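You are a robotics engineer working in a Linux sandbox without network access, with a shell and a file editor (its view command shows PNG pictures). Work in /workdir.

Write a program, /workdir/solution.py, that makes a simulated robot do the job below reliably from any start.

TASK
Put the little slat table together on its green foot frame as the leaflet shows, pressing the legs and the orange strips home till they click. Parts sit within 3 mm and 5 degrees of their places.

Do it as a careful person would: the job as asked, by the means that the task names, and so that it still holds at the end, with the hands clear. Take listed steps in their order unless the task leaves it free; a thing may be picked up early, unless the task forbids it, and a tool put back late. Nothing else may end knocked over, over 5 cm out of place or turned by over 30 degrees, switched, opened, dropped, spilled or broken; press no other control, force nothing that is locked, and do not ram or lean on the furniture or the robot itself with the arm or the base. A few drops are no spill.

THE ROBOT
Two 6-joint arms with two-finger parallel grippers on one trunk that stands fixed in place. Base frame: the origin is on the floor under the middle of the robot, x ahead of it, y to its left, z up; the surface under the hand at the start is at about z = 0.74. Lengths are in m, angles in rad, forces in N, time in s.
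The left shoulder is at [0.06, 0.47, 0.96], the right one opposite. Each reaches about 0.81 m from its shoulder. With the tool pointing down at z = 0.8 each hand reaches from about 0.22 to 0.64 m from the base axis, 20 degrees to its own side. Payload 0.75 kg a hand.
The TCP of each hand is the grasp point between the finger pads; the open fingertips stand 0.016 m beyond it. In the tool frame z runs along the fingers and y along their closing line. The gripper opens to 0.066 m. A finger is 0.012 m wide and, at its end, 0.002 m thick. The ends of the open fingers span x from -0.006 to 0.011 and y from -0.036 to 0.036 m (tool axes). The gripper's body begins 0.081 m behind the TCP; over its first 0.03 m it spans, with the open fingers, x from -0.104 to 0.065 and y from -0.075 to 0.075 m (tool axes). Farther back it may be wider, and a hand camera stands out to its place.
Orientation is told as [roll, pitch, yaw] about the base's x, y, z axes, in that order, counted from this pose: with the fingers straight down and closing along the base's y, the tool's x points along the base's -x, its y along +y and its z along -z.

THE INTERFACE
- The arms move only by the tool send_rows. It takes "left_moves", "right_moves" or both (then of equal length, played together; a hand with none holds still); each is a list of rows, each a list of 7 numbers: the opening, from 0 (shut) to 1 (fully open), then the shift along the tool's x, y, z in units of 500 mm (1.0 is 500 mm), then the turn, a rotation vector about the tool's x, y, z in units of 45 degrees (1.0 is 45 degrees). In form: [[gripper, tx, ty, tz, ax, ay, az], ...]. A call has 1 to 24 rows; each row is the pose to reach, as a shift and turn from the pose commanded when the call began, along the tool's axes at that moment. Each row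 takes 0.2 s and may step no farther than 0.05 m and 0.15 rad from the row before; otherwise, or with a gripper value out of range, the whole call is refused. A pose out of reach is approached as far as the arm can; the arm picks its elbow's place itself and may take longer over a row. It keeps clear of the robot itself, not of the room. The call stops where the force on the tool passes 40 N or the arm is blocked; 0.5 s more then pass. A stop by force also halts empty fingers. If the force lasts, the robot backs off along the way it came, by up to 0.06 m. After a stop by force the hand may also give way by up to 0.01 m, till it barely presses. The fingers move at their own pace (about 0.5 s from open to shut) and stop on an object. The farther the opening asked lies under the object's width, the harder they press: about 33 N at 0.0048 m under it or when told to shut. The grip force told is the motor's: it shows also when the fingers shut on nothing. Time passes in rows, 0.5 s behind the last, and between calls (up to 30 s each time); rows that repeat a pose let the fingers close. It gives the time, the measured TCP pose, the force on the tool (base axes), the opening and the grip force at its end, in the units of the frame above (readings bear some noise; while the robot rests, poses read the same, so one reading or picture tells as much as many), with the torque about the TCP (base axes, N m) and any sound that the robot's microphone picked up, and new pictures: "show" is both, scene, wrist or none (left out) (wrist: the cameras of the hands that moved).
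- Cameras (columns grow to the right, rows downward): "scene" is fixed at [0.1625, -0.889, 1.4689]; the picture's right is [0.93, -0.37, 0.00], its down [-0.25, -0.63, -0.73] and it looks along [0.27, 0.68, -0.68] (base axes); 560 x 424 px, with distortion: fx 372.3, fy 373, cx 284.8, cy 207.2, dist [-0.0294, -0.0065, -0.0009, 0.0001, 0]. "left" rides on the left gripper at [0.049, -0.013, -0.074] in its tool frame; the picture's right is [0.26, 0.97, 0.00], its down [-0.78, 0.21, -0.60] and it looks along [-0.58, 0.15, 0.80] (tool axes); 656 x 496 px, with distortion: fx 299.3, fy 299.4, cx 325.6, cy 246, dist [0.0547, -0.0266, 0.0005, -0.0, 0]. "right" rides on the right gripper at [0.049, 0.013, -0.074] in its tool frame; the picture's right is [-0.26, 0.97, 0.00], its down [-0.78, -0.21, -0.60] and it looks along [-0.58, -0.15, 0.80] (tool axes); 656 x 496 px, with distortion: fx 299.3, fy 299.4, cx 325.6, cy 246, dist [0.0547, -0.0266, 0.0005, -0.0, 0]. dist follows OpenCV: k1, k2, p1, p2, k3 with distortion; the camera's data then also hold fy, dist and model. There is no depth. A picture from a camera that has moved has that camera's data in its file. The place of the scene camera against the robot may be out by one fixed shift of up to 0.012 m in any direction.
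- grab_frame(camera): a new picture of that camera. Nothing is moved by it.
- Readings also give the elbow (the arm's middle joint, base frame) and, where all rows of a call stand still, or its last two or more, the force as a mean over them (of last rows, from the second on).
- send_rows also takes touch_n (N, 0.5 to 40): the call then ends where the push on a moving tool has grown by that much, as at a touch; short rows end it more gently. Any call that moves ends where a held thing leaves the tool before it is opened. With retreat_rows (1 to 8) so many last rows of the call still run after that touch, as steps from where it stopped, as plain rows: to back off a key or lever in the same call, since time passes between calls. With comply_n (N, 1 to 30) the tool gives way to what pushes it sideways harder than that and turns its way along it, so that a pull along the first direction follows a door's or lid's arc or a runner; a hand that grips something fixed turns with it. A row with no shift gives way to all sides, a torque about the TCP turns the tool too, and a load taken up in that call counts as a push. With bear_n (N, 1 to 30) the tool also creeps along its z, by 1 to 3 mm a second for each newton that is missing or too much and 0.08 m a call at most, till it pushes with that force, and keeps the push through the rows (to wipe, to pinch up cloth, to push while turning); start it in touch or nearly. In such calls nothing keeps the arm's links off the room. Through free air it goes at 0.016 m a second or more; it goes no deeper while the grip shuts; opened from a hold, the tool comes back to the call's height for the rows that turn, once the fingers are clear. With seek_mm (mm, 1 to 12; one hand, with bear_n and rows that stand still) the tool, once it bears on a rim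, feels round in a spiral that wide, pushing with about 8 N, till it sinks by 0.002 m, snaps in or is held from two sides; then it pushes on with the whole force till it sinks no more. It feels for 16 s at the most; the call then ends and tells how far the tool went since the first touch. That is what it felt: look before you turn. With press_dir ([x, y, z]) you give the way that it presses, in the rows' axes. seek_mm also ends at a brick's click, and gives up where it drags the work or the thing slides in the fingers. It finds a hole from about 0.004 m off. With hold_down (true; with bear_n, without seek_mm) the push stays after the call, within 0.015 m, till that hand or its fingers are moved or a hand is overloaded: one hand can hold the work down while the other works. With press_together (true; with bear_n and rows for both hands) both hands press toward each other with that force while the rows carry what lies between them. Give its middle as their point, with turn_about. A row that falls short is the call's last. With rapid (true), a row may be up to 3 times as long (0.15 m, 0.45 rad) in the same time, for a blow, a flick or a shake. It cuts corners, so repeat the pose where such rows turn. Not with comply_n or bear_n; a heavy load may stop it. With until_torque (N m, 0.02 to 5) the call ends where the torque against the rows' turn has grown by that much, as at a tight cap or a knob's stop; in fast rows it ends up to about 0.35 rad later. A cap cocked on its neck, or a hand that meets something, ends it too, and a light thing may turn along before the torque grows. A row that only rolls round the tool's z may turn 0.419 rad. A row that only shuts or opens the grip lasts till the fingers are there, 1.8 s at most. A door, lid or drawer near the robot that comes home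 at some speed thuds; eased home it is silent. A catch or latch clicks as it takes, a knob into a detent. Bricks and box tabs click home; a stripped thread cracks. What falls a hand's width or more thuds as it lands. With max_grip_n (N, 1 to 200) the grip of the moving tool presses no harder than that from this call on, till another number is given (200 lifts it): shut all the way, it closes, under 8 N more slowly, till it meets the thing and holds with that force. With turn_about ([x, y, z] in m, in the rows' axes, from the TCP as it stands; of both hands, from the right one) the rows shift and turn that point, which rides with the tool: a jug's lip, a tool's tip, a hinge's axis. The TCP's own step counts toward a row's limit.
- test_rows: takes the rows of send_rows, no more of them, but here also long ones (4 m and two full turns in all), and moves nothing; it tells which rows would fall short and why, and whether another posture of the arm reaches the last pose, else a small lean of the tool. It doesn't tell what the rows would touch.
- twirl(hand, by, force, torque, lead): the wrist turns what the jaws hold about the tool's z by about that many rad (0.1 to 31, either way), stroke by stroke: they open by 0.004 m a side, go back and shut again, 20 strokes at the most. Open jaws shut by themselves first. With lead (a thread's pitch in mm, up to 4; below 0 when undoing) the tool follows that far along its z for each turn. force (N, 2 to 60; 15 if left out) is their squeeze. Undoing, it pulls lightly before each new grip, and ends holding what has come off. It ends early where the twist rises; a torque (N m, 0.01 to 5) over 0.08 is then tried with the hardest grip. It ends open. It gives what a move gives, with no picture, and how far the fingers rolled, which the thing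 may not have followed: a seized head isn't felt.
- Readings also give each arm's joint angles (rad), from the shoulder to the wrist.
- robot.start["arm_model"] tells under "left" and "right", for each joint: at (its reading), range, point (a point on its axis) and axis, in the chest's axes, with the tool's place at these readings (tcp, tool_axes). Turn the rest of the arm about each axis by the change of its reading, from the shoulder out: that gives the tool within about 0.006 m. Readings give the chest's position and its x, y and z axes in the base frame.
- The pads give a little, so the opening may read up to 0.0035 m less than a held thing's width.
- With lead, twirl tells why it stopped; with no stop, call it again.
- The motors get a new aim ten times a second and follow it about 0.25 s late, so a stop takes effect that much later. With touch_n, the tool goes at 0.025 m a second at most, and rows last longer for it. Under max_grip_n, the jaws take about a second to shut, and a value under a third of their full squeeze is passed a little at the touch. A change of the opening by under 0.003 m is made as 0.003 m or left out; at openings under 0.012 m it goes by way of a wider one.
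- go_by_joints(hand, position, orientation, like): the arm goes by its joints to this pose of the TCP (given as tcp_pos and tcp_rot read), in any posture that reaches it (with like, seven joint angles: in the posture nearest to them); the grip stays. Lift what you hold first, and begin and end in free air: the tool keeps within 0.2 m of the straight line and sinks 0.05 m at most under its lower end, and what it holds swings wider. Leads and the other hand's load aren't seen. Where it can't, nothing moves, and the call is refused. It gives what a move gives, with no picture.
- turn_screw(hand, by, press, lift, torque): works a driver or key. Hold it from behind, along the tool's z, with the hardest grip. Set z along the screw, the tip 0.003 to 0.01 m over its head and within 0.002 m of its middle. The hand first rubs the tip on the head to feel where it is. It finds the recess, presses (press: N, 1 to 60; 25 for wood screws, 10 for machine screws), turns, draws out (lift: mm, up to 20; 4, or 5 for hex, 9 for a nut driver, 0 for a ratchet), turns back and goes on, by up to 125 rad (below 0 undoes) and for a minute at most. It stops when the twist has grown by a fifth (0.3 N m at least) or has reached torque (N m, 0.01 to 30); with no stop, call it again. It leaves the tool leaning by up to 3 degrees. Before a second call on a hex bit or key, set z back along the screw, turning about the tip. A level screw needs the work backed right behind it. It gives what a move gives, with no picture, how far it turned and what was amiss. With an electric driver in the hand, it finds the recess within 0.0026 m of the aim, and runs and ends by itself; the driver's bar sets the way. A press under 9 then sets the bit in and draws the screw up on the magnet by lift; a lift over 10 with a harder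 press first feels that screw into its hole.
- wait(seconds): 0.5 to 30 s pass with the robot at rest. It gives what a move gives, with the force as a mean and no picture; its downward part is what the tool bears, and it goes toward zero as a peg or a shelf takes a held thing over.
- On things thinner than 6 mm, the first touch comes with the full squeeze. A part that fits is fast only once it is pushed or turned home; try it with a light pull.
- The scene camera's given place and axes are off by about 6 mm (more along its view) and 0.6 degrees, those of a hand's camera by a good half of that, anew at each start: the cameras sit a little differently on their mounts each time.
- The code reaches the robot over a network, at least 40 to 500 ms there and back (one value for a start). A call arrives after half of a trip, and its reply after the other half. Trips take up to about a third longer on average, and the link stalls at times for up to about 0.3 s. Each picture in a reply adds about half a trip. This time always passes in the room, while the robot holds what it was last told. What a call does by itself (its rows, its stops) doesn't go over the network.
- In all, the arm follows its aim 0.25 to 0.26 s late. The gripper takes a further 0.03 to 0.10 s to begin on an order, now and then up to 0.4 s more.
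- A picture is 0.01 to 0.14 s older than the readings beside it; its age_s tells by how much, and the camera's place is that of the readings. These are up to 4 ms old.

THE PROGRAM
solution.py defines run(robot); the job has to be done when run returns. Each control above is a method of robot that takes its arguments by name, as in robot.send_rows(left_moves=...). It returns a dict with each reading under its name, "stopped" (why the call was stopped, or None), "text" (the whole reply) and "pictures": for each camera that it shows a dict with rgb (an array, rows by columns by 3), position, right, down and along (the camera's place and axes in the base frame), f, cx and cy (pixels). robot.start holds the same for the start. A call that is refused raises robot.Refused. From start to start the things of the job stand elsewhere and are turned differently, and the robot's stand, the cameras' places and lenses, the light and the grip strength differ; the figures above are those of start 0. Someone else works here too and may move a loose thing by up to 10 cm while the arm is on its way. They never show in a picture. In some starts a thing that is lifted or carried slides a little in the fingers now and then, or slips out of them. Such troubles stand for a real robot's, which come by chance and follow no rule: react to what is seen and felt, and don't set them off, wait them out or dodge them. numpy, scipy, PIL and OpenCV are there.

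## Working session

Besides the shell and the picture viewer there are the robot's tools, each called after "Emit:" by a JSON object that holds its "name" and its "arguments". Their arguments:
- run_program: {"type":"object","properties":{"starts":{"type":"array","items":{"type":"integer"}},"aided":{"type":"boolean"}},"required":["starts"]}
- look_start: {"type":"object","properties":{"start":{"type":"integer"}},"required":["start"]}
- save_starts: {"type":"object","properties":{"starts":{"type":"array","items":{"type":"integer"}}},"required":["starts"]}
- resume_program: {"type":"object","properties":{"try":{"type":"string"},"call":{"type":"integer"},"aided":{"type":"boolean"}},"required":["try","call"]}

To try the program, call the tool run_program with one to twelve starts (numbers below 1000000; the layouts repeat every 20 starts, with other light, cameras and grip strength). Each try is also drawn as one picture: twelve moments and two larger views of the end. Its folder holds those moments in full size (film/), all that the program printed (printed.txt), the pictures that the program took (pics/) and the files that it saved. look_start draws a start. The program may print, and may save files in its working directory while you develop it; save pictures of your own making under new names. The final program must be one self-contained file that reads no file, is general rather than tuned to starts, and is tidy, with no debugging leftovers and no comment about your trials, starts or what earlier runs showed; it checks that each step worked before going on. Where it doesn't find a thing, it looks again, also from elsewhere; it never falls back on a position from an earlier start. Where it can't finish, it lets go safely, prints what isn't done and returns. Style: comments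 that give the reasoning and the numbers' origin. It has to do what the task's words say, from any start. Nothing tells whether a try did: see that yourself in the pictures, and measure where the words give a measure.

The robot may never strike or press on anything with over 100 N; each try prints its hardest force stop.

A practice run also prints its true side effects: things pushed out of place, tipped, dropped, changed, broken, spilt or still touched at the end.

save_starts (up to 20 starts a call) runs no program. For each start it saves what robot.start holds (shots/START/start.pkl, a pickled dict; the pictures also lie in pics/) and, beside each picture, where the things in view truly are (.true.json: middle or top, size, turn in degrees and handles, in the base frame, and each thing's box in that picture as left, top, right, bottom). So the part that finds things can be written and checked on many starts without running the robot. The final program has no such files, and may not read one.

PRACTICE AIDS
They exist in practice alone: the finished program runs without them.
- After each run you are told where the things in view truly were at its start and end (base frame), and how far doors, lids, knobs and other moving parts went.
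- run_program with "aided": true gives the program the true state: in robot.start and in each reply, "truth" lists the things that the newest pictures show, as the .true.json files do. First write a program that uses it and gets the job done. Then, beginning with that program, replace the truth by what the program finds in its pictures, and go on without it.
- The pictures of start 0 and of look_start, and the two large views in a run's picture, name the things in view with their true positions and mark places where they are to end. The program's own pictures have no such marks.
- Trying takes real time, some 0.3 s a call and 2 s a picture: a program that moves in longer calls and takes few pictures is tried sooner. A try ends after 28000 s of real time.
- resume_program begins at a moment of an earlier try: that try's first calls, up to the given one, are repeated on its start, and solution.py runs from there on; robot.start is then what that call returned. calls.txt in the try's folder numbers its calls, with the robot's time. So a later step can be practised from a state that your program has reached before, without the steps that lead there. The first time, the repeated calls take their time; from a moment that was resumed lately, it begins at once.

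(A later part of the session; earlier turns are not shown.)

```bash
cd /workdir && sed -n 1690,1914p solution.py; ls runs/051_start927/pics | grep png | sed -n 25,110p | tr '\n' ' '; cat dev/pm.py
```

```text
            place = choose_place()
            way = self.choose_hold([thing], place)
            if way is None:
                raise Trouble(f"the {thing.kind.name} cannot be moved")
            arm, _, hold, turn, turn_there = way
            try:
                self.take(arm, thing, hold, turn)
                self.lay_down(arm, thing, place @ at(yaw=turn_there))
                return
            except Trouble as trouble:
                print(f"Moving the {thing.kind.name}: {trouble}.")
                self.recover(arm, thing)
                if not attempts_left:
                    raise

    def lay_aside(self, thing):
        def choose_place():
            picking = [hold_costs(arm, thing.kind, thing.place, self.obstacles(thing)) for arm in self.arms]
            return self.choose_spot(thing, thing.kind, picking)

        if thing.kind is LEGS:
            raise Trouble("the legs cannot be brought within reach")
        self.shift(thing, choose_place)

    def make_room(self):
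        """Moves the foot frame to where both arms can work on it."""
        self.site, in_way = choose_site(self.arms, self.frame, self.things, self.ground)
        for thing in in_way:
            self.lay_aside(thing)
        if not np.allclose(self.site, self.frame.place):
            self.shift(self.frame, lambda: self.site)

    # -- putting a part on the frame

    def look_in_hand(self, picture, thing, reaches):
        """A part may have slid along the pads or pivoted between them."""
        arm, kind = picture.arm, thing.kind
        pivot = at(*carry(inverse(thing.held), PAD - [0, 0, 3 * MM]))
        fitter = {LEGS: partial(best_fit, shifts=UP_AND_DOWN), FOOT: best_fit}.get(kind, fit_bar)
        fit = fitter(picture, moved(kind.model, inverse(pivot)), inverse(arm.eye) @ thing.held @ pivot,
                     IN_HAND, reaches)
        held = arm.eye @ fit.pose @ inverse(pivot)
        if not arm.holds(kind.width):
            raise Trouble(f"the {kind.name} is no longer in the hand")
        if fit.share() > 0.3:
            slid, thing.held = (inverse(thing.held @ pivot) @ held @ pivot)[0, 3], held
            if abs(slid) > SLID:
                raise Trouble(f"the {kind.name} is held at the wrong place")

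    def look_at_base(self, picture, base, model, kind, place, reaches, sigma):
        """Brings up to date the place of what a part is put on. The part, at `place`, hides some of it."""
        camera, before = picture.arm.camera(picture), base.place
        fit = best_fit(picture, model, inverse(camera) @ before, sigma, reaches,
                       moved(kind.model, inverse(before) @ place), ROUND_ABOUT if kind is LEGS else ())
        if fit.found.sum() < max(10, 0.25 * len(fit.found)):
            raise BaseLost(f"the {base.kind.name} is not where it was")
        base.place = camera @ fit.pose

    def engage(self, arm, thing, base, model, seat):
        """Lowers the held part onto a seat of the base till its holes, or a leg's foot, have gone in."""
        def goal(above, aside=0.0):
            return base.place @ seat @ at(0, aside, kind.entry + above)

        def tool(above, aside=0.0):
            return goal(above, aside) @ inverse(thing.held)

        def measure(reaches=(4, 12), sigma=JUST_SEEN):
            """Part and base are seen in one picture, so that the arm's errors drop out."""
            picture = arm.picture()
            self.look_in_hand(picture, thing, (3, 10, 32))
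            self.look_at_base(picture, base, model, kind, arm.tool() @ thing.held, reaches, sigma)

        kind = thing.kind
        fine = np.array([0.7 * MM, 0.6 * MM, 1.2 * MM, 0.012, 0.009, 0.03 if kind is LEGS else 0.005])
        base.place = on_table(base.place)
        # A long part would hide its own seat, so the first look is taken from beside it.
        arm.travel(tool(0.022, 0 if kind is LEGS else 0.022 * np.sign(-seat[:3, 1] @ seat[:3, 3])), thing.held)
        measure((8, 24), LYING)
        for _ in range(4):
            arm.glide(tool(0.014), tool(0.006), pace=0.012)
            arm.settle(goal(4 * MM), 2 * fine, thing.held)
            measure()
            arm.settle(goal(3 * MM), fine, thing.held)
            for depths in (np.linspace(0, kind.depth, 4), [kind.depth] * 2):
                for depth in depths:
                    arm.nudge(goal(-depth), thing.held, fine, free=False)
                measure()
                holes = carry(inverse(goal(0)) @ arm.tool() @ thing.held, kind.holes) - kind.holes
                # An end that has landed beside its hole stays at the height of entry. A strip sinks
                # too little to tell by that, but the pegs' tips guide it in from 2 mm off.
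                sunk, aside = -holes[:, 2].max(), np.abs(holes[:, :2]).max()
                if (sunk > 0.35 * kind.depth and aside < 3 * MM) or (kind is STRIPS and aside < 1.3 * MM):
                    return
        raise Trouble(f"the {kind.name} does not go onto its seat")

    def press_on(self, arm, point, forces):
        """Presses with the shut fingertips on top of something."""
        tilts = np.arange(0, 46, 5) * DEG
        tools = np.array([tool_at(point + TIP * np.sin(tilt) * AXES[2], arm.bearing(point), tilt) @ at(*-PAD)
                          for tilt in tilts])
        costs = reach_costs(arm, tools) + (tilts / (30 * DEG)) ** 2
        if costs.min() == np.inf:
            raise Trouble("the place to press on is out of reach")
        tool = tools[costs.argmin()]
        arm.grip(0)
        arm.glide(at(z=0.03) @ tool, at(z=0.013) @ tool)
        arm.settle(at(z=0.010) @ tool, ROUGHLY)
        arm.glide(at(z=2 * MM) @ tool, pace=0.004, free=False)
        arm.press(PAD, forces)
        arm.glide(at(z=0.03) @ arm.tool())

    def drive_leg_home(self, arm, leg, seat):
        place = self.frame.place @ seat
        home = place @ inverse(leg.held)
        arm.glide(at(z=5 * MM) @ home, at(z=1 * MM) @ home, pace=0.004, free=False)
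        arm.press(leg.held[:3, 3], (5, 9, 13, 17))
        if not arm.snapped:
            # The leg slides in the grip at about 19 N. Held by its spigot, its shoulder takes the push.
            arm.grip(LEGS.width + 2 * MARGIN)
            height = LEG_BODY + 6 * MM + TIP * np.hypot(*arm.tool()[:2, 2])
            on_spigot = at(*carry(place, (0, 0, height)) - carry(arm.tool(), PAD)) @ arm.tool()
            arm.glide(on_spigot, pace=0.012)
            arm.settle(on_spigot, CLOSELY)
            arm.grip(0)
            for _ in range(2):
                if not arm.snapped:
                    arm.press(PAD, (12, 18, 22, 26, 30, 33))

    def sits(self, arm, thing, seat, proud=3 * MM):
        """Looks whether a part that has been let go lies on its seat, and no more than `proud` above it."""
        arm.grip(thing.kind.width + 0.02)
        picture = arm.picture()
        # The frame is fitted afresh, so that a bad fit from before cannot spoil the verdict.
        self.frame.place = on_table(self.frame.place)
        self.look_at_base(picture, self.frame, self.assembly(), thing.kind, thing.place, (4, 12, 24), LYING)
        camera, kind, place = arm.camera(picture), thing.kind, self.frame.place @ seat
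        fit = fit_bar(picture, kind.model, inverse(camera) @ place, LET_GO, (3, 8, 24),
                      moved(self.assembly(), inverse(seat)))
        thing.place = camera @ fit.pose
        off = carry(inverse(place) @ thing.place, kind.holes) - kind.holes
        return fit.share() > 0.4 and (np.abs(off) < [3 * MM, 3 * MM, proud]).all()

    def bring_home(self, arm, thing, seat):
        """Lets go of an engaged part and sees to it that it is right down."""
        if thing.kind is LEGS:
            with suppress(Trouble):  # however the push ends, the leg stands in its socket
                self.drive_leg_home(arm, thing, seat)
            self.release(arm, thing, 0.07)
            return arm.snapped
        self.release(arm, thing, 0.035)
        thing.place = self.frame.place @ seat
        height = thing.kind.height
        if thing.kind is STRIPS:
            if not self.sits(arm, thing, seat, 8 * MM):
                return False
            for x in (0, -0.034, 0.034):
                if not arm.snapped:
                    self.press_on(arm, carry(self.frame.place @ seat, (x, 0, height)), (5, 10, 14, 18, 22, 26, 30))
            return arm.snapped
        if self.sits(arm, thing, seat):
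            return True
        # A part that sticks askew on its pegs is helped down at its higher end.
        points = carry(thing.place, [(x, 0, height) for x in (-0.034, 0.034)])
        self.press_on(arm, points[points[:, 2].argmax()], (3, 6))
        # The second look is taken where the arm is most at ease; nearly stretched, it keeps on creeping.
        views = self.frame.place @ seat @ at(z=0.035) @ [hold for hold, cost in thing.kind.holds if cost < 0.5]
        arm.glide(views[reach_costs(arm, views).argmin()])
        return self.sits(arm, thing, seat)

    def mount(self, kind, seat):
        """Puts one part of this kind on its seat."""
        spare_parts = self.of_kind(kind)
        for _ in range(6):
            way = self.choose_hold(spare_parts, self.frame.place @ seat, on_top=kind is not LEGS)
            if way is None:
                self.lay_aside(spare_parts[0])
                continue
            arm, thing, hold, turn, turn_there = way
            try:
                self.take(arm, thing, hold, turn)
                arm.snapped = False
                self.engage(arm, thing, self.frame, self.assembly(), seat @ at(yaw=turn_there))
                thing.place, spare_parts = self.frame.place @ seat @ at(yaw=turn_there), [thing]
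                if self.bring_home(arm, thing, seat @ at(yaw=turn_there)):
                    self.things.remove(thing)
                    self.built.append((kind, seat))
                    return
                print(f"Fitting a {kind.name}: it is not right down on its seat.")
            except Trouble as trouble:
                print(f"Fitting a {kind.name}: {trouble}.")
                self.recover(arm, thing)
                if isinstance(trouble, BaseLost):
                    self.find_again(arm, self.frame)
        raise Trouble(f"the {kind.name} could not be fitted")

    def build(self):
        for kind, seats in STEPS:
            # The far seats come first, so that the hand need not reach over the near ones.
            shoulder = (self.left if kind in (DARK_SLATS, PALE_SLATS) else self.right).shoulder
            for seat in sorted(seats, key=lambda seat: -np.linalg.norm((self.frame.place @ seat)[:3, 3] - shoulder)):
                if not any(seat is done for _, done in self.built):
                    self.mount(kind, seat)

    def stand_down(self):
        for thing in (self.frame, *self.things):
            if thing.held is not None:
                with suppress(Trouble):
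                    self.put_back(self.at_work[0], thing)
        with suppress(Trouble):
            self.clear_for()

    def not_done(self):
        counts = [(kind, len(seats) - sum(kind is done for done, _ in self.built)) for kind, seats in STEPS]
        return ", ".join(f"{count} x {kind.name}" for kind, count in counts if count)


def run(robot):
    job = Job(robot)
    try:
        job.get_bearings()
        job.make_room()
        job.build()
    except Exception as trouble:  # whatever went wrong, the hands are to end empty and clear
        print(f"Giving up: {trouble}. Not fitted: {job.not_done()}.")
    job.stand_down()
089_right.png 099_right.png 101_right.png 103_right.png 110_right.png 114_right.png 128_right.png 152_right.png 154_right.png 156_right.png 163_right.png 166_right.png 180_right.png 183_right.png 185_right.png 196_right.png 199_right.png 201_right.png 213_right.png 216_right.png 218_right.png 232_right.png 235_right.png 238_right.png 240_right.png 252_right.png 258_right.png 260_right.png 262_right.png 268_right.png 271_right.png 284_right.png 288_right.png 291_right.png 303_right.png 306_right.png 309_right.png 317_right.png 320_right.png 322_right.png 336_right.png 339_right.png 341_right.png 344_right.png 358_right.png 363_right.png 365_right.png 367_right.png 373_right.png 376_right.png 389_right.png 392_right.png 396_right.png 402_right.png 405_right.png 409_right.png 423_right.png 426_right.png 430_right.png 443_right.png 446_right.png 449_right.png 454_right.png 460_right.png 465_right.png 467_right.png 469_right.png 477_right.png 479_right.png 492_right.png 495_right.png 499_right.png 513_right.png 516_right.png 518_right.png 531_right.png 542_right.png 544_right.png 546_right.png 551_right.png 554_right.png 564_right.png 589_right.png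 591_right.png 593_right.png 599_right.png import sys,cv2,glob,numpy as np
run,cols,sc=sys.argv[1],int(sys.argv[2]),float(sys.argv[3]);ims=[]
for n in sys.argv[4:]:
    f=glob.glob(f'/workdir/runs/{run}/pics/{int(n):03d}_*.png')[0];im=cv2.resize(cv2.imread(f),None,fx=sc,fy=sc,interpolation=cv2.INTER_AREA)
    cv2.putText(im,n,(5,22),0,.7,(0,255,255),2);ims.append(im)
while len(ims)%cols: ims.append(ims[0]*0)
cv2.imwrite('/workdir/v/m.png',np.vstack([np.hstack(ims[i:i+cols]) for i in range(0,len(ims),cols)]))
```

```bash
cd /workdir && python dev/pm.py 051_start927 4 0.55 154 156 163 166 180 183 185 196 199 201 213 216 218 232 235 238
```

```text
(no output)
```

View /workdir/v/m.png

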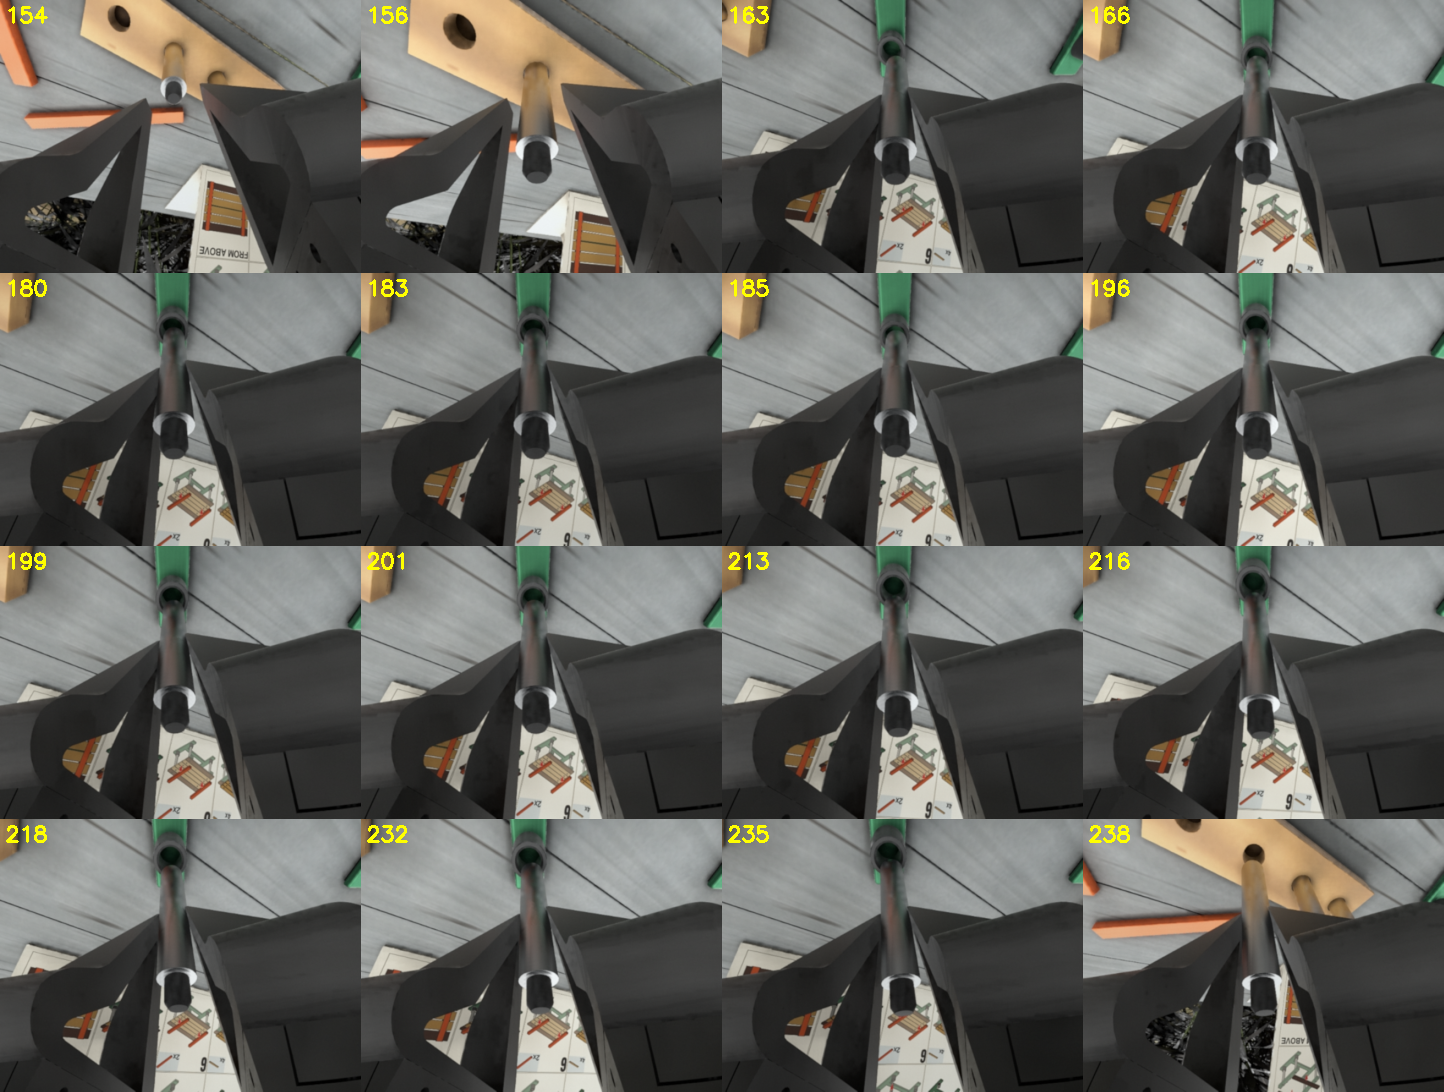

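```bash
cd /workdir && ls -t dev | head -60 | tr '\n' ' '; echo; cat dev/mk.sh; echo; cat dev/xa.py | head -80; wc -l dev/p/*; cat runs/051_start927/pics/166_right.json
```

```text
p_v8 final_v8.py t_sits2.py t_907g.py t_907f.py t_crease.py t_face.py t_strip0.py t_915.py t_907e.py t_907d.py t_907c.py t_907b.py t_907.py p_v7 final_v7.py case.txt xh.py final_v6.py t_lean.py lean.py xg.py t_809.py final_v5.py mc3.py mc2.py mc.py t_states.py p_v4 t_715.py final_v4.py t_615.py t_bar8.py t_bar7.py t_bar6.py t_bar5.py t_frame.py t_bar4.py t_bar3.py t_bar2.py t_bar.py t_ends.py t_ends0.py pm.py p_old6 final_v3.py t_gain.py t_gain0.py t_strip.py t_sits.py offpics.py t_kit.py xf.py final_v2.py head.txt xe.py t_again.py t_cue3.py t_cue2.py p_old5 
#!/bin/bash
# mk.sh experiment.py : builds solution.py from the parts, the harness and an experiment
cd /workdir; cat dev/p/[a-z]_*.py dev/harness.py $1 > solution.py; python -m py_compile solution.py

_run = run
def run(robot): dev_run(robot, _run)
    91 dev/p/a_geo.py
   150 dev/p/b_shapes.py
   323 dev/p/c_vision.py
    39 dev/p/d_parts.py
   368 dev/p/e_arm.py
   290 dev/p/f_plan.py
   658 dev/p/g_job.py
    12 dev/p/h_run.py
  1931 total
{"position": [0.4433, -0.1829, 0.9156], "right": [-0.4824, 0.8754, 0.0323], "down": [0.6845, 0.3537, 0.6374], "along": [0.5466, 0.3295, -0.7699], "f": 299.3, "cx": 325.6, "cy": 246.0, "fy": 299.4, "dist": [0.0547, -0.0266, 0.0005, -0.0, 0], "model": "radial", "age_s": 0.102}
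```

```bash
cd /workdir && cat dev/p/b_shapes* dev/p/c_vision*
```

```text
# ---------------------------------------------------------------- shapes
# A model is a list of shapes. A shape tells the edges it shows to an eye, where a sight line runs
# through it, and how far points lie from it, all in its own frame. An edge is (points, direction
# along it, direction out of the shape, cue, size); the cue names what tells inside from outside.

def circle(angles):
    out = np.c_[np.cos(angles), np.sin(angles), np.zeros(len(angles))]
    return out, np.c_[-out[:, 1], out[:, 0], out[:, 2]]


@dataclass(frozen=True)
class Box:
    """Stands on its pose, centred in x and y."""
    place: np.ndarray
    size: tuple
    cue: str = ""
    rounding: float = 0.0

    def corners(self):
        x, y, z = self.size
        return np.array([[-x / 2, -y / 2, 0], [x / 2, y / 2, z]])

    def edges(self, eye):
        ends = self.corners()
        faces = (eye < ends[0], eye > ends[1])
        for along, i, j in ((0, 1, 2), (1, 0, 2)):
            count = max(10, int(self.size[along] / (4 * MM)))
            for side, top in itertools.product((0, 1), (0, 1)):
                if not (faces[side][i] or faces[top][j]):
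                    continue
                points = np.empty((count, 3))
                points[:, along] = np.linspace(ends[0, along] + 3 * MM, ends[1, along] - 3 * MM, count)
                points[:, i], points[:, j] = ends[side, i], ends[top, j]
                out = AXES[i] * (2 * side - 1) + AXES[j] * (2 * top - 1)
                if faces[side][i] and faces[top][j]:
                    # The crease between the lit top and a side: a rounded one shows at its middle.
                    # A strip's counts only where the side below it looks 3 px (0.01 rad) wide or more.
                    wide = self.size[2] * abs(eye[i] - ends[side, i]) > 0.01 * ((points - eye) ** 2).sum(1)
                    points = points[wide | (self.cue != "orange")] - 0.3 * self.rounding * out
                    yield points, AXES[along], out * [1, 1, -1], self.cue + " crease", 3 * MM
                else:
                    graze = np.cross(AXES[along], points[0] - eye)
                    graze *= np.sign(graze @ out) / np.linalg.norm(graze)
                    # A lower edge lies in the thing's own shadow: it is trusted only when it is
                    # seen so steeply that the side above it shrinks to a line.
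                    cue = self.cue if top or abs(graze[2]) < 0.12 else "under " + self.cue
                    yield points + self.rounding * (graze - out), AXES[along], out, cue, 1.0

    def crossing(self, eye, rays):
        inset = 0.3 * MM + self.rounding / 2
        low, high = self.corners()
        a, b = (low + inset - eye) / rays, (high - inset - eye) / rays
        return np.minimum(a, b).max(1), np.maximum(a, b).min(1)

    def distance(self, points):
        low, high = self.corners()
        over = np.maximum(low - points, points - high)
        return np.linalg.norm(np.maximum(over, 0), axis=-1) + np.minimum(over.max(-1), 0)


@dataclass(frozen=True)
class Post:
    """An upright cylinder that stands on its pose. Its top may be chamfered."""
    place: np.ndarray
    radius: float
    height: float
    cue: str = ""
    chamfer: tuple = (0.0, 0.0)  # radius lost, height lost

    def edges(self, eye):
        away = np.hypot(eye[0], eye[1])
        front, half = np.arctan2(eye[1], eye[0]), np.arccos(min(1, self.radius / away))
        shaft = self.height - self.chamfer[1]
        if away > 2 * self.radius:
            heights = np.linspace(0, shaft, 2 + max(4, int(shaft / (3 * MM))))[1:-1, None] * AXES[2]
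            for out in circle(front + np.array([-half, half]))[0]:
                yield self.radius * out + heights, AXES[2], out, self.cue, self.radius / 2
        if self.cue != "metal":
            # Of a chamfered top, the rim that reaches farther from the eye makes the outline.
            steep = self.chamfer[0] * eye[2] > self.chamfer[1] * away
            radius, z = (self.radius, shaft) if steep else (self.radius - self.chamfer[0], self.height)
            out, along = circle(front + np.pi + np.linspace(-1, 1, 9))
            yield radius * out + z * AXES[2], along, out, self.cue, self.radius / 4

    def crossing(self, eye, rays):
        inset = 0.3 * MM + self.chamfer[0] / 2
        a, b = (rays[:, :2] ** 2).sum(1), rays[:, :2] @ eye[:2]
        root = np.sqrt(np.maximum(b * b - a * (eye[:2] @ eye[:2] - (self.radius - inset) ** 2), 0))
        low, high = (0.3 * MM - eye[2]) / rays[:, 2], (self.height - inset - eye[2]) / rays[:, 2]
        return (np.maximum((-b - root) / a, np.minimum(low, high)),
                np.minimum((-b + root) / a, np.maximum(low, high)))

    def distance(self, points):
        radial = np.hypot(points[..., 0], points[..., 1]) - self.radius
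        upright = np.maximum(-points[..., 2], points[..., 2] - self.height)
        return np.hypot(np.maximum(radial, 0), np.maximum(upright, 0)) + np.minimum(np.maximum(radial, upright), 0)


@dataclass(frozen=True)
class Ring:
    """A level circle: the rim of a hole, or the bright top of a peg or of a leg's shoulder."""
    place: np.ndarray
    radius: float
    cue: str

    def edges(self, eye):
        if eye[2] > 0.25 * np.linalg.norm(eye):
            out, along = circle(np.linspace(0, 2 * np.pi, 16, endpoint=False))
            yield self.radius * out, along, out, self.cue, min(self.radius, 4 * MM)


def moved(model, by):
    return [replace(shape, place=by @ shape.place) for shape in model]


def solids(model):
    return [shape for shape in model if not isinstance(shape, Ring)]


def unseen(model, eye, points):
    """Which points the model hides from the eye."""
    hidden = np.zeros(len(points), bool)
    for shape in solids(model):
        into = inverse(shape.place)
        origin = carry(into, eye)
        enter, leave = shape.crossing(origin, carry(into, points) - origin + 1e-9)
        hidden |= (enter < leave) & (enter < 1) & (leave > 0)
    return hidden


def outline(model, eye):
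    """All edge samples that face the eye, as arrays in the model's frame."""
    columns = [[], [], [], [], []]
    for shape in model:
        if shape.cue:
            turn = shape.place[:3, :3].T
            for points, along, out, cue, size in shape.edges(carry(inverse(shape.place), eye)):
                spread = np.zeros_like(points)
                items = (carry(shape.place, points), (along + spread) @ turn, (out + spread) @ turn,
                         np.full(len(points), cue), np.full(len(points), size))
                for column, item in zip(columns, items):
                    column.append(item)
    return [np.concatenate(column) for column in columns]


def clearance(points, model):
    """Least distance between the points (last but one axis) and the model."""
    return np.min([shape.distance(carry(inverse(shape.place), points)).min(-1) for shape in solids(model)], axis=0)


# ---------------------------------------------------------------- pictures
# Colour cues run from 0 to 1. Pictures are first scaled so that the table is a neutral grey of 150;
# then the parts show as about: green (90, 170, 115), orange (245, 145, 95), pale wood (245, 210, 145)
# and dark wood (150, 115, 98). Strong light washes orange and pale wood out till they look alike,
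# so in a search both count as "warm", and size tells them apart.

PALE_WOOD = (245, 210, 145)


def saturation(c):
    return (c[..., 0] - c[..., 2]) / (c[..., 0] + 8)


def redness(c):
    return (c[..., 0] - c[..., 1]) / (c[..., 0] + 8)


def brightness(c):
    return np.log(c.mean(-1) + 10)


def green(c):
    return ramp((c[..., 1] - np.maximum(c[..., 0], 0.9 * c[..., 2])) / (c[..., 1] + 12), 0.08, 0.24)


def warm(c):
    """On this scale dark wood stays under 0.15, and orange in glare keeps 0.21."""
    return ramp((c[..., 1] - c[..., 2]) / (c[..., 1] + 8) + 0.25 * np.log((c[..., 0] + 1) / 150), 0.16, 0.22)


def orange(c):
    """Dark wood stays under 0.29, and orange over 0.3 unless its red is close to burning out."""
    return ramp(redness(c), 0.27, 0.33)


def brown(c):
    return ramp(redness(c), 0.05, 0.14) * (1 - warm(c))


CUES = {
    "green": green,
    "orange": lambda c: ramp(saturation(c), 0.15, 0.45) * ramp(redness(c), 0.05, 0.28) + 1.5 * np.log(c[..., 0] + 10),
    "pale": lambda c: 0.8 * ramp(saturation(c), 0.05, 0.30) + 1.2 * brightness(c),
    "brown": lambda c: ramp(saturation(c), 0.0, 0.25),
    "crease": lambda c: 2 * brightness(c),
    "bright": lambda c: 1.5 * brightness(c),
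    "hole": lambda c: -1.5 * brightness(c),
    "black": lambda c: -1.5 * brightness(c) - green(c),
    "finger": lambda c: 1 - ramp(c.mean(-1), 90, 130),  # even a finger's lit side stays under 90
}


class Picture:
    def __init__(self, data):
        rgb = np.asarray(data["rgb"], np.float32)
        # Much of any picture is grey table, which shows the camera's exposure and colour cast.
        sample = rgb[::4, ::4].reshape(-1, 3)
        grey = sample[(np.ptp(sample, axis=1) < 0.25 * sample.max(1)) & (sample.max(1) > 70) & (sample.max(1) < 245)]
        level = grey.mean(1, keepdims=True)
        table = np.median(grey / level * np.percentile(level, 60), axis=0) if len(grey) else [150] * 3
        self.rgb = rgb * 150 / np.float32(table)
        self.white = 250 * 150 / np.float32(table)  # above this a channel is burnt out
        self.focal = np.array([data["f"], data.get("fy", data["f"])])
        self.centre = np.array([data["cx"], data["cy"]])
        self.dist = np.array(data.get("dist", np.zeros(5)), float)
        self.covered = np.zeros(self.rgb.shape[:2], np.uint8)

    def project(self, points):
        """Pixels of points given in the camera's frame; what lies outside the view stays outside."""
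        xy = np.clip(points[..., :2] / np.maximum(points[..., 2:], 1e-3), -1.6, 1.6)
        x, y = xy[..., 0], xy[..., 1]
        k1, k2, p1, p2, k3 = self.dist
        square = np.minimum(x * x + y * y, 2.2)
        gain = 1 + square * (k1 + square * (k2 + square * k3))
        return np.stack([x * gain + 2 * p1 * x * y + p2 * (square + 2 * x * x),
                         y * gain + 2 * p2 * x * y + p1 * (square + 2 * y * y)], -1) * self.focal + self.centre

    def colours(self, pixels):
        return cv2.remap(self.rgb, pixels.astype(np.float32), None, cv2.INTER_LINEAR, borderMode=cv2.BORDER_REPLICATE)

    def shows(self, points):
        """Which points lie inside the picture and are not covered."""
        limit = np.array(self.covered.shape[::-1]) - 4
        pixels = self.project(points)
        index = np.clip(pixels, 0, limit).astype(int)
        return ((points[..., 2] > 0.02) & (pixels > 3).all(-1) & (pixels < limit).all(-1)
                & (self.covered[index[..., 1], index[..., 0]] == 0))

    def cover(self, corners):
        """Leaves out of account what lies behind the convex body with these corners (camera's frame)."""
        share = np.linspace(0, 1, 9)[:, None, None, None]
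        points = (corners[:, None] * share + corners[None] * (1 - share)).reshape(-1, 3)
        points = points[points[:, 2] > 0.004]
        if len(points):
            pixels = points[:, :2] / points[:, 2:] * self.focal * 1.015 + self.centre  # 1.015: the lens's mean bulge
            hull = cv2.convexHull(np.round(pixels).astype(np.int32))
            cv2.fillConvexPoly(self.covered, hull, 1)
            cv2.polylines(self.covered, [hull], True, 1, 9)

    def steps(self, pixels, normals, cues, reach):
        """The three likeliest edges on each pixel's normal, as offsets and merits (0 to 1)."""
        span = np.arange(-reach - 4, reach + 4.01, 0.5)
        line = pixels[:, None] + span[None, :, None] * normals[:, None]
        aside = 0.8 * (normals[:, ::-1] * [-1, 1])[:, None]
        profile = (self.colours(line) + self.colours(line + aside) + self.colours(line - aside)) / 3

        def slide(values, kernel):
            return cv2.filter2D(values, -1, np.array([kernel], np.float32), borderType=cv2.BORDER_REPLICATE)

        # The cue says whether a step goes the right way; the colour's slope says exactly where it is.
        rightness = np.ones(profile.shape[:2], np.float32)
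        for cue in set(cues) - {"metal"}:
            inside = CUES[cue.split()[-1]](profile[cues == cue])
            rightness[cues == cue] = slide(inside, [0.5] * 4 + [0] * 3 + [-0.5] * 4)
        # Orange whose red is burnt out passes for pale wood, so any step out of it counts as half right.
        burnt = (profile[..., 0] > self.white[0]) & (cues == "orange")[:, None]
        rightness = np.maximum(rightness, slide(np.float32(burnt), [0.5 / 4] * 4 + [0] * 7))
        # At a strip's end, three edges lie within 3 mm: its crease has orange on both sides (either
        # may be the lighter), its outline on the inner side, and the edge of a dark slat on neither.
        sure = orange(profile)
        likely = np.maximum(sure, warm(profile) * (profile[..., 0] > 0.85 * self.white[0]))
        inner, outer = [1 / 3] * 6 + [0] * 5, [0] * 7 + [1 / 4] * 4
        outlines = np.char.endswith(cues, "orange")
        rightness[outlines] *= (np.minimum(slide(likely, inner), 1) * (1 - 0.8 * slide(sure, outer)))[outlines]
        rightness[cues == "orange crease"] = slide(likely, outer)[cues == "orange crease"]
        slope = np.linalg.norm(slide(profile, np.array([-1, -2, -1.5, 0, 1.5, 2, 1]) / 4.5), axis=-1)
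        before, here, after = slope[:, 6:-8], slope[:, 7:-7], slope[:, 8:-6]
        vertex = 0.5 * (before - after) / np.minimum(before - 2 * here + after, -1e-6)
        offsets = span[7:-7] + 0.5 * np.clip(vertex, -0.5, 0.5)
        peak = (here > before) & (here >= after) & (here > 3)  # under 3 grey levels it is grain
        merits = peak * np.clip(rightness[:, 7:-7], 0, 1) * here / (here + 8)
        best = np.argsort(-merits * np.exp(-0.5 * (offsets / reach) ** 2), axis=1)[:, :3]
        return np.take_along_axis(offsets, best, 1), np.take_along_axis(merits, best, 1)


@dataclass
class Fit:
    pose: np.ndarray         # of the model, in the camera's frame
    information: np.ndarray  # what the picture alone tells of a twist of that pose
    points: np.ndarray       # the edge samples in view, in the model's frame
    along: np.ndarray        # their directions
    found: np.ndarray        # which of them lie on an edge of the picture

    def counts(self):
        """How many samples were found and how many are in view, for each axis that edges run along."""
        axis = np.abs(self.along).argmax(1)
        return np.bincount(axis, self.found, 3), np.bincount(axis, minlength=3)

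    def shares(self):
        found, count = self.counts()
        return found / (count + 2)

    def share(self):
        """The part of the samples that was found. A bar's sides fit wherever it is slid along them,
        so its few crosswise edges have to count about as much."""
        found, count = self.counts()
        return np.average(found / (count + 2), weights=np.minimum(count, 12) + 1e-9)

    def evidence(self):
        """Samples found, less what chance would find; crosswise ones count threefold. Unlike the
        share, this does not gain when a part of the model leaves the picture."""
        found, count = self.counts()
        return (found - 0.3 * count) @ [1, 3, 3]


def fit_edges(picture, samples, guess, sigma, reach):
    """Moves a model till its edges lie on the picture's. `samples` gives the edge samples for an
    eye, `sigma` how far `guess` may be off (m and rad, model's axes), `reach` the first search (px)."""
    offset, prior = np.zeros(6), np.diag(np.asarray(sigma, float) ** -2)
    while True:
        last = reach <= 2
        current = guess @ twist(offset)
        edges = samples(inverse(current)[:3, 3])
        seen = carry(current, edges[0])
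        use = picture.shows(seen) & (np.maximum(edges[4] * picture.focal[0] / np.abs(seen[:, 2]), 3) >= reach)
        if reach < 6:
            use &= ~np.char.startswith(edges[3], "under") | (edges[3] == "under orange")
        points, along, out, cues = (column[use] for column in edges[:4])
        if len(points) < 6:
            if last:
                return Fit(current, np.zeros((6, 6)), points, along, np.zeros(len(points), bool))
            reach = max(2, reach / 2)
            continue
        pixels = picture.project(seen[use])
        normals = (picture.project(carry(current, points + 1e-4 * along)) - pixels)[:, ::-1] * [-1, 1]
        outward = picture.project(carry(current, points + 1e-4 * out)) - pixels
        normals *= (np.sign((normals * outward).sum(1)) / (np.linalg.norm(normals, axis=1) + 1e-12))[:, None]
        offsets, merits = picture.steps(pixels, normals, cues, reach)

        def across(six):
            return ((picture.project(carry(guess @ twist(six), points)) - pixels) * normals).sum(1)

        slopes = np.stack([(across(offset + 1e-6 * unit) - across(offset)) / 1e-6 for unit in np.eye(6)], 1)
        for width in np.array([0.6, 0.45, 0.3, 0.25, 0.25]) * reach:
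            misses = across(offset)[:, None] - offsets
            weights = merits / (1 + (misses / width) ** 2) ** 2
            pick = weights.argmax(1)[:, None]
            miss, weight, merit = (np.take_along_axis(a, pick, 1)[:, 0] for a in (misses, weights, merits))
            weight = weight / max(1, reach / 4) ** 2  # a sample counts as good to about 1 px at the end
            information = slopes.T @ (slopes * weight[:, None])
            offset = offset - np.linalg.solve(information + prior, slopes.T @ (weight * miss) + prior @ offset)
        if last:
            return Fit(guess @ twist(offset), information, points, along, (np.abs(miss) < 1) & (merit > 0.15))
        reach = max(2, reach / 2)


def fit_model(picture, model, guess, sigma, reach, screens=()):
    """Fits a model; `screens` are further shapes, in its frame, that may hide it."""
    def samples(eye):
        edges = outline(model, eye)
        free = ~unseen([*model, *screens], eye, edges[0])
        return [column[free] for column in edges]

    return fit_edges(picture, samples, guess, sigma, reach)


def best_fit(picture, model, guess, sigma, reaches, screens=(), shifts=()):
    """A wide search can be led astray by neighbouring edges: it has to fit clearly better than a
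    narrow one. Small features cannot be searched widely at all; if under half of their edges are
    found, narrow searches are started from the guess moved by each of the `shifts`."""
    def fit_from(shift, reach):
        return fit_model(picture, model, guess @ shift, sigma, reach, moved(screens, inverse(shift)))

    best = reduce(lambda old, new: new if new.share() > old.share() + 0.05 else old,
                  [fit_from(at(), reach) for reach in reaches])
    if best.share() < 0.5 and shifts:
        other = max((fit_from(at(*shift), 8) for shift in shifts), key=Fit.share)
        if other.share() > best.share() + 0.05:
            return other
    return best


def fit_bar(picture, model, guess, sigma, reaches, screens=()):
    """A bar's sides fit wherever it is slid along them, its pegs fit one another's places, and a seam
    in the table may pass for its end. So the fit is set against rivals that are slid by up to 10 cm."""
    best = best_fit(picture, model, guess, sigma, reaches, screens)
    starts = [best.pose @ at(x * MM) for x in range(-102, 103, 12) if abs(x) > 12]
    rival = max((fit_model(picture, model, start, sigma, 8, moved(screens, inverse(start) @ guess))
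                 for start in starts), key=Fit.evidence)
    return rival if rival.evidence() > best.evidence() + 12 else best  # an end that is seen is worth 30


class TopView:
    """Pictures laid onto a level plane, for finding things by their colour and footprint."""
    CELL = 3 * MM

    def __init__(self, pictures, x_range, y_range, z):
        self.xs, self.ys = np.arange(*x_range, self.CELL), np.arange(*y_range, self.CELL)
        grid = np.stack(np.meshgrid(self.xs, self.ys, [z], indexing="ij"), -1)[:, :, 0]
        self.rgb = np.zeros(grid.shape, np.float32)
        sharpest = np.zeros(grid.shape[:2])
        for picture in pictures:
            camera = picture.arm.camera(picture)
            seen = carry(inverse(camera), grid)
            sharpness = picture.shows(seen) * (camera[2, 3] - z) / np.linalg.norm(seen, axis=-1) ** 3
            better = sharpness > sharpest
            colours = picture.colours(picture.project(seen))
            # What burns out to white has lost its colour. Of the kit, only pale wood is that bright.
            colours[(colours > picture.white)[..., :2].all(-1)] = PALE_WOOD
            self.rgb[better] = colours[better]
            sharpest = np.maximum(sharpest, sharpness)
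        self.known = (sharpest > 0).astype(np.float32)

    def cells(self, place, model, margin):
        grid = np.stack(np.meshgrid(self.xs, self.ys, [0.0], indexing="ij"), -1)
        return clearance(grid, footprint(moved(model, place))) < margin

    def strike_out(self, place, model):
        """What has been recognised is no evidence for anything else."""
        self.rgb[self.cells(place, model, 5 * MM)] = 128

    def find(self, model, cue, step=2 * DEG):
        """The best place for the model's footprint and its score: 1 when it is wholly seen and filled
        with the colour, and a 9 mm band along its sides and across its ends is free of it."""
        colour = cue(self.rgb) * self.known
        steps = np.arange(-54, 55) * self.CELL
        grid = np.stack(np.meshgrid(steps, steps, [0.0], indexing="ij"), -1)

        def mean_over(values, cells):
            return cv2.filter2D(values, -1, (cells / cells.sum()).astype(np.float32), borderType=cv2.BORDER_CONSTANT)

        best = (-np.inf, None)
        for yaw in np.arange(0, np.pi, step):
            local = carry(at(yaw=-yaw), grid)
            away, length = clearance(local, footprint(model)), np.abs(local[:, :, 0, 0])
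            inside, band = away < -0.5 * MM, (away > 3 * MM) & (away < 12 * MM)
            ends = band & (length > length[inside].max() + 4 * MM) & (np.abs(local[:, :, 0, 1]) < 9 * MM)
            score = mean_over(2 * colour - self.known, inside) - mean_over(colour, band) - mean_over(colour, ends)
            i, j = np.unravel_index(score.argmax(), score.shape)
            if score[i, j] > best[0]:
                best = (float(score[i, j]), at(self.xs[i], self.ys[j], 0, yaw))
        return best


def find_leaning(pictures, bar, cue, near):
    """The pose of a bar whose lower end lies about as high as the point `near`. In all pictures at once
    its axis is to have the colour, and what lies 6 mm beside it and beyond its ends is to be free of it.
    Random trials of x, y, yaw and pitch close in on the best."""
    half, aside = bar.size[0] / 2, np.hypot(*bar.size[1:]) / 2 + 6 * MM
    points = np.array([(x, y, 0) for y in (0, -aside, aside) for x in np.linspace(-0.96, 0.96, 16) * half]
                      + [(side * (half + x * MM), 0, 0) for side in (-1, 1) for x in (6, 12)])
    gains, losses = np.repeat([[2, -0.5, -2], [1, 0, 0]], (16, 32, 4), axis=1)
    colours = [cv2.blur(np.float32(cue(picture.rgb)), (9, 9)) for picture in pictures]
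    random = np.random.default_rng(0)
    trials = random.uniform(-1, 1, (20000, 4)) * [0.2, 0.2, np.pi / 2, 0.7]
    for spread in 0.8 ** np.arange(16):
        turns = Rotation.from_euler("ZY", trials[:, 2:]).as_matrix()
        middles, scores = near + np.c_[trials[:, :2], half * np.abs(turns[:, 2, 0])], 0
        for picture, colour in zip(pictures, colours):
            seen = carry(inverse(picture.arm.camera(picture)), points @ np.swapaxes(turns, 1, 2) + middles[:, None])
            found = cv2.remap(colour, np.float32(picture.project(seen)), None, cv2.INTER_LINEAR)
            scores += (picture.shows(seen) * (found * gains - losses)).sum(1)
        best = np.argsort(-scores)[:100]
        trials = trials[best.repeat(20)] + spread * random.normal(size=(2000, 4)) * [0.02, 0.02, 0.1, 0.15]
    return pose(turns[best[0]], middles[best[0]])


def footprint(model):
    """The model's boxes, drawn out far up and down."""
    return [Box(at(z=-2 - box.place[2, 3]) @ levelled(box.place), (*box.size[:2], 4.0))
            for box in model if isinstance(box, Box)]
```

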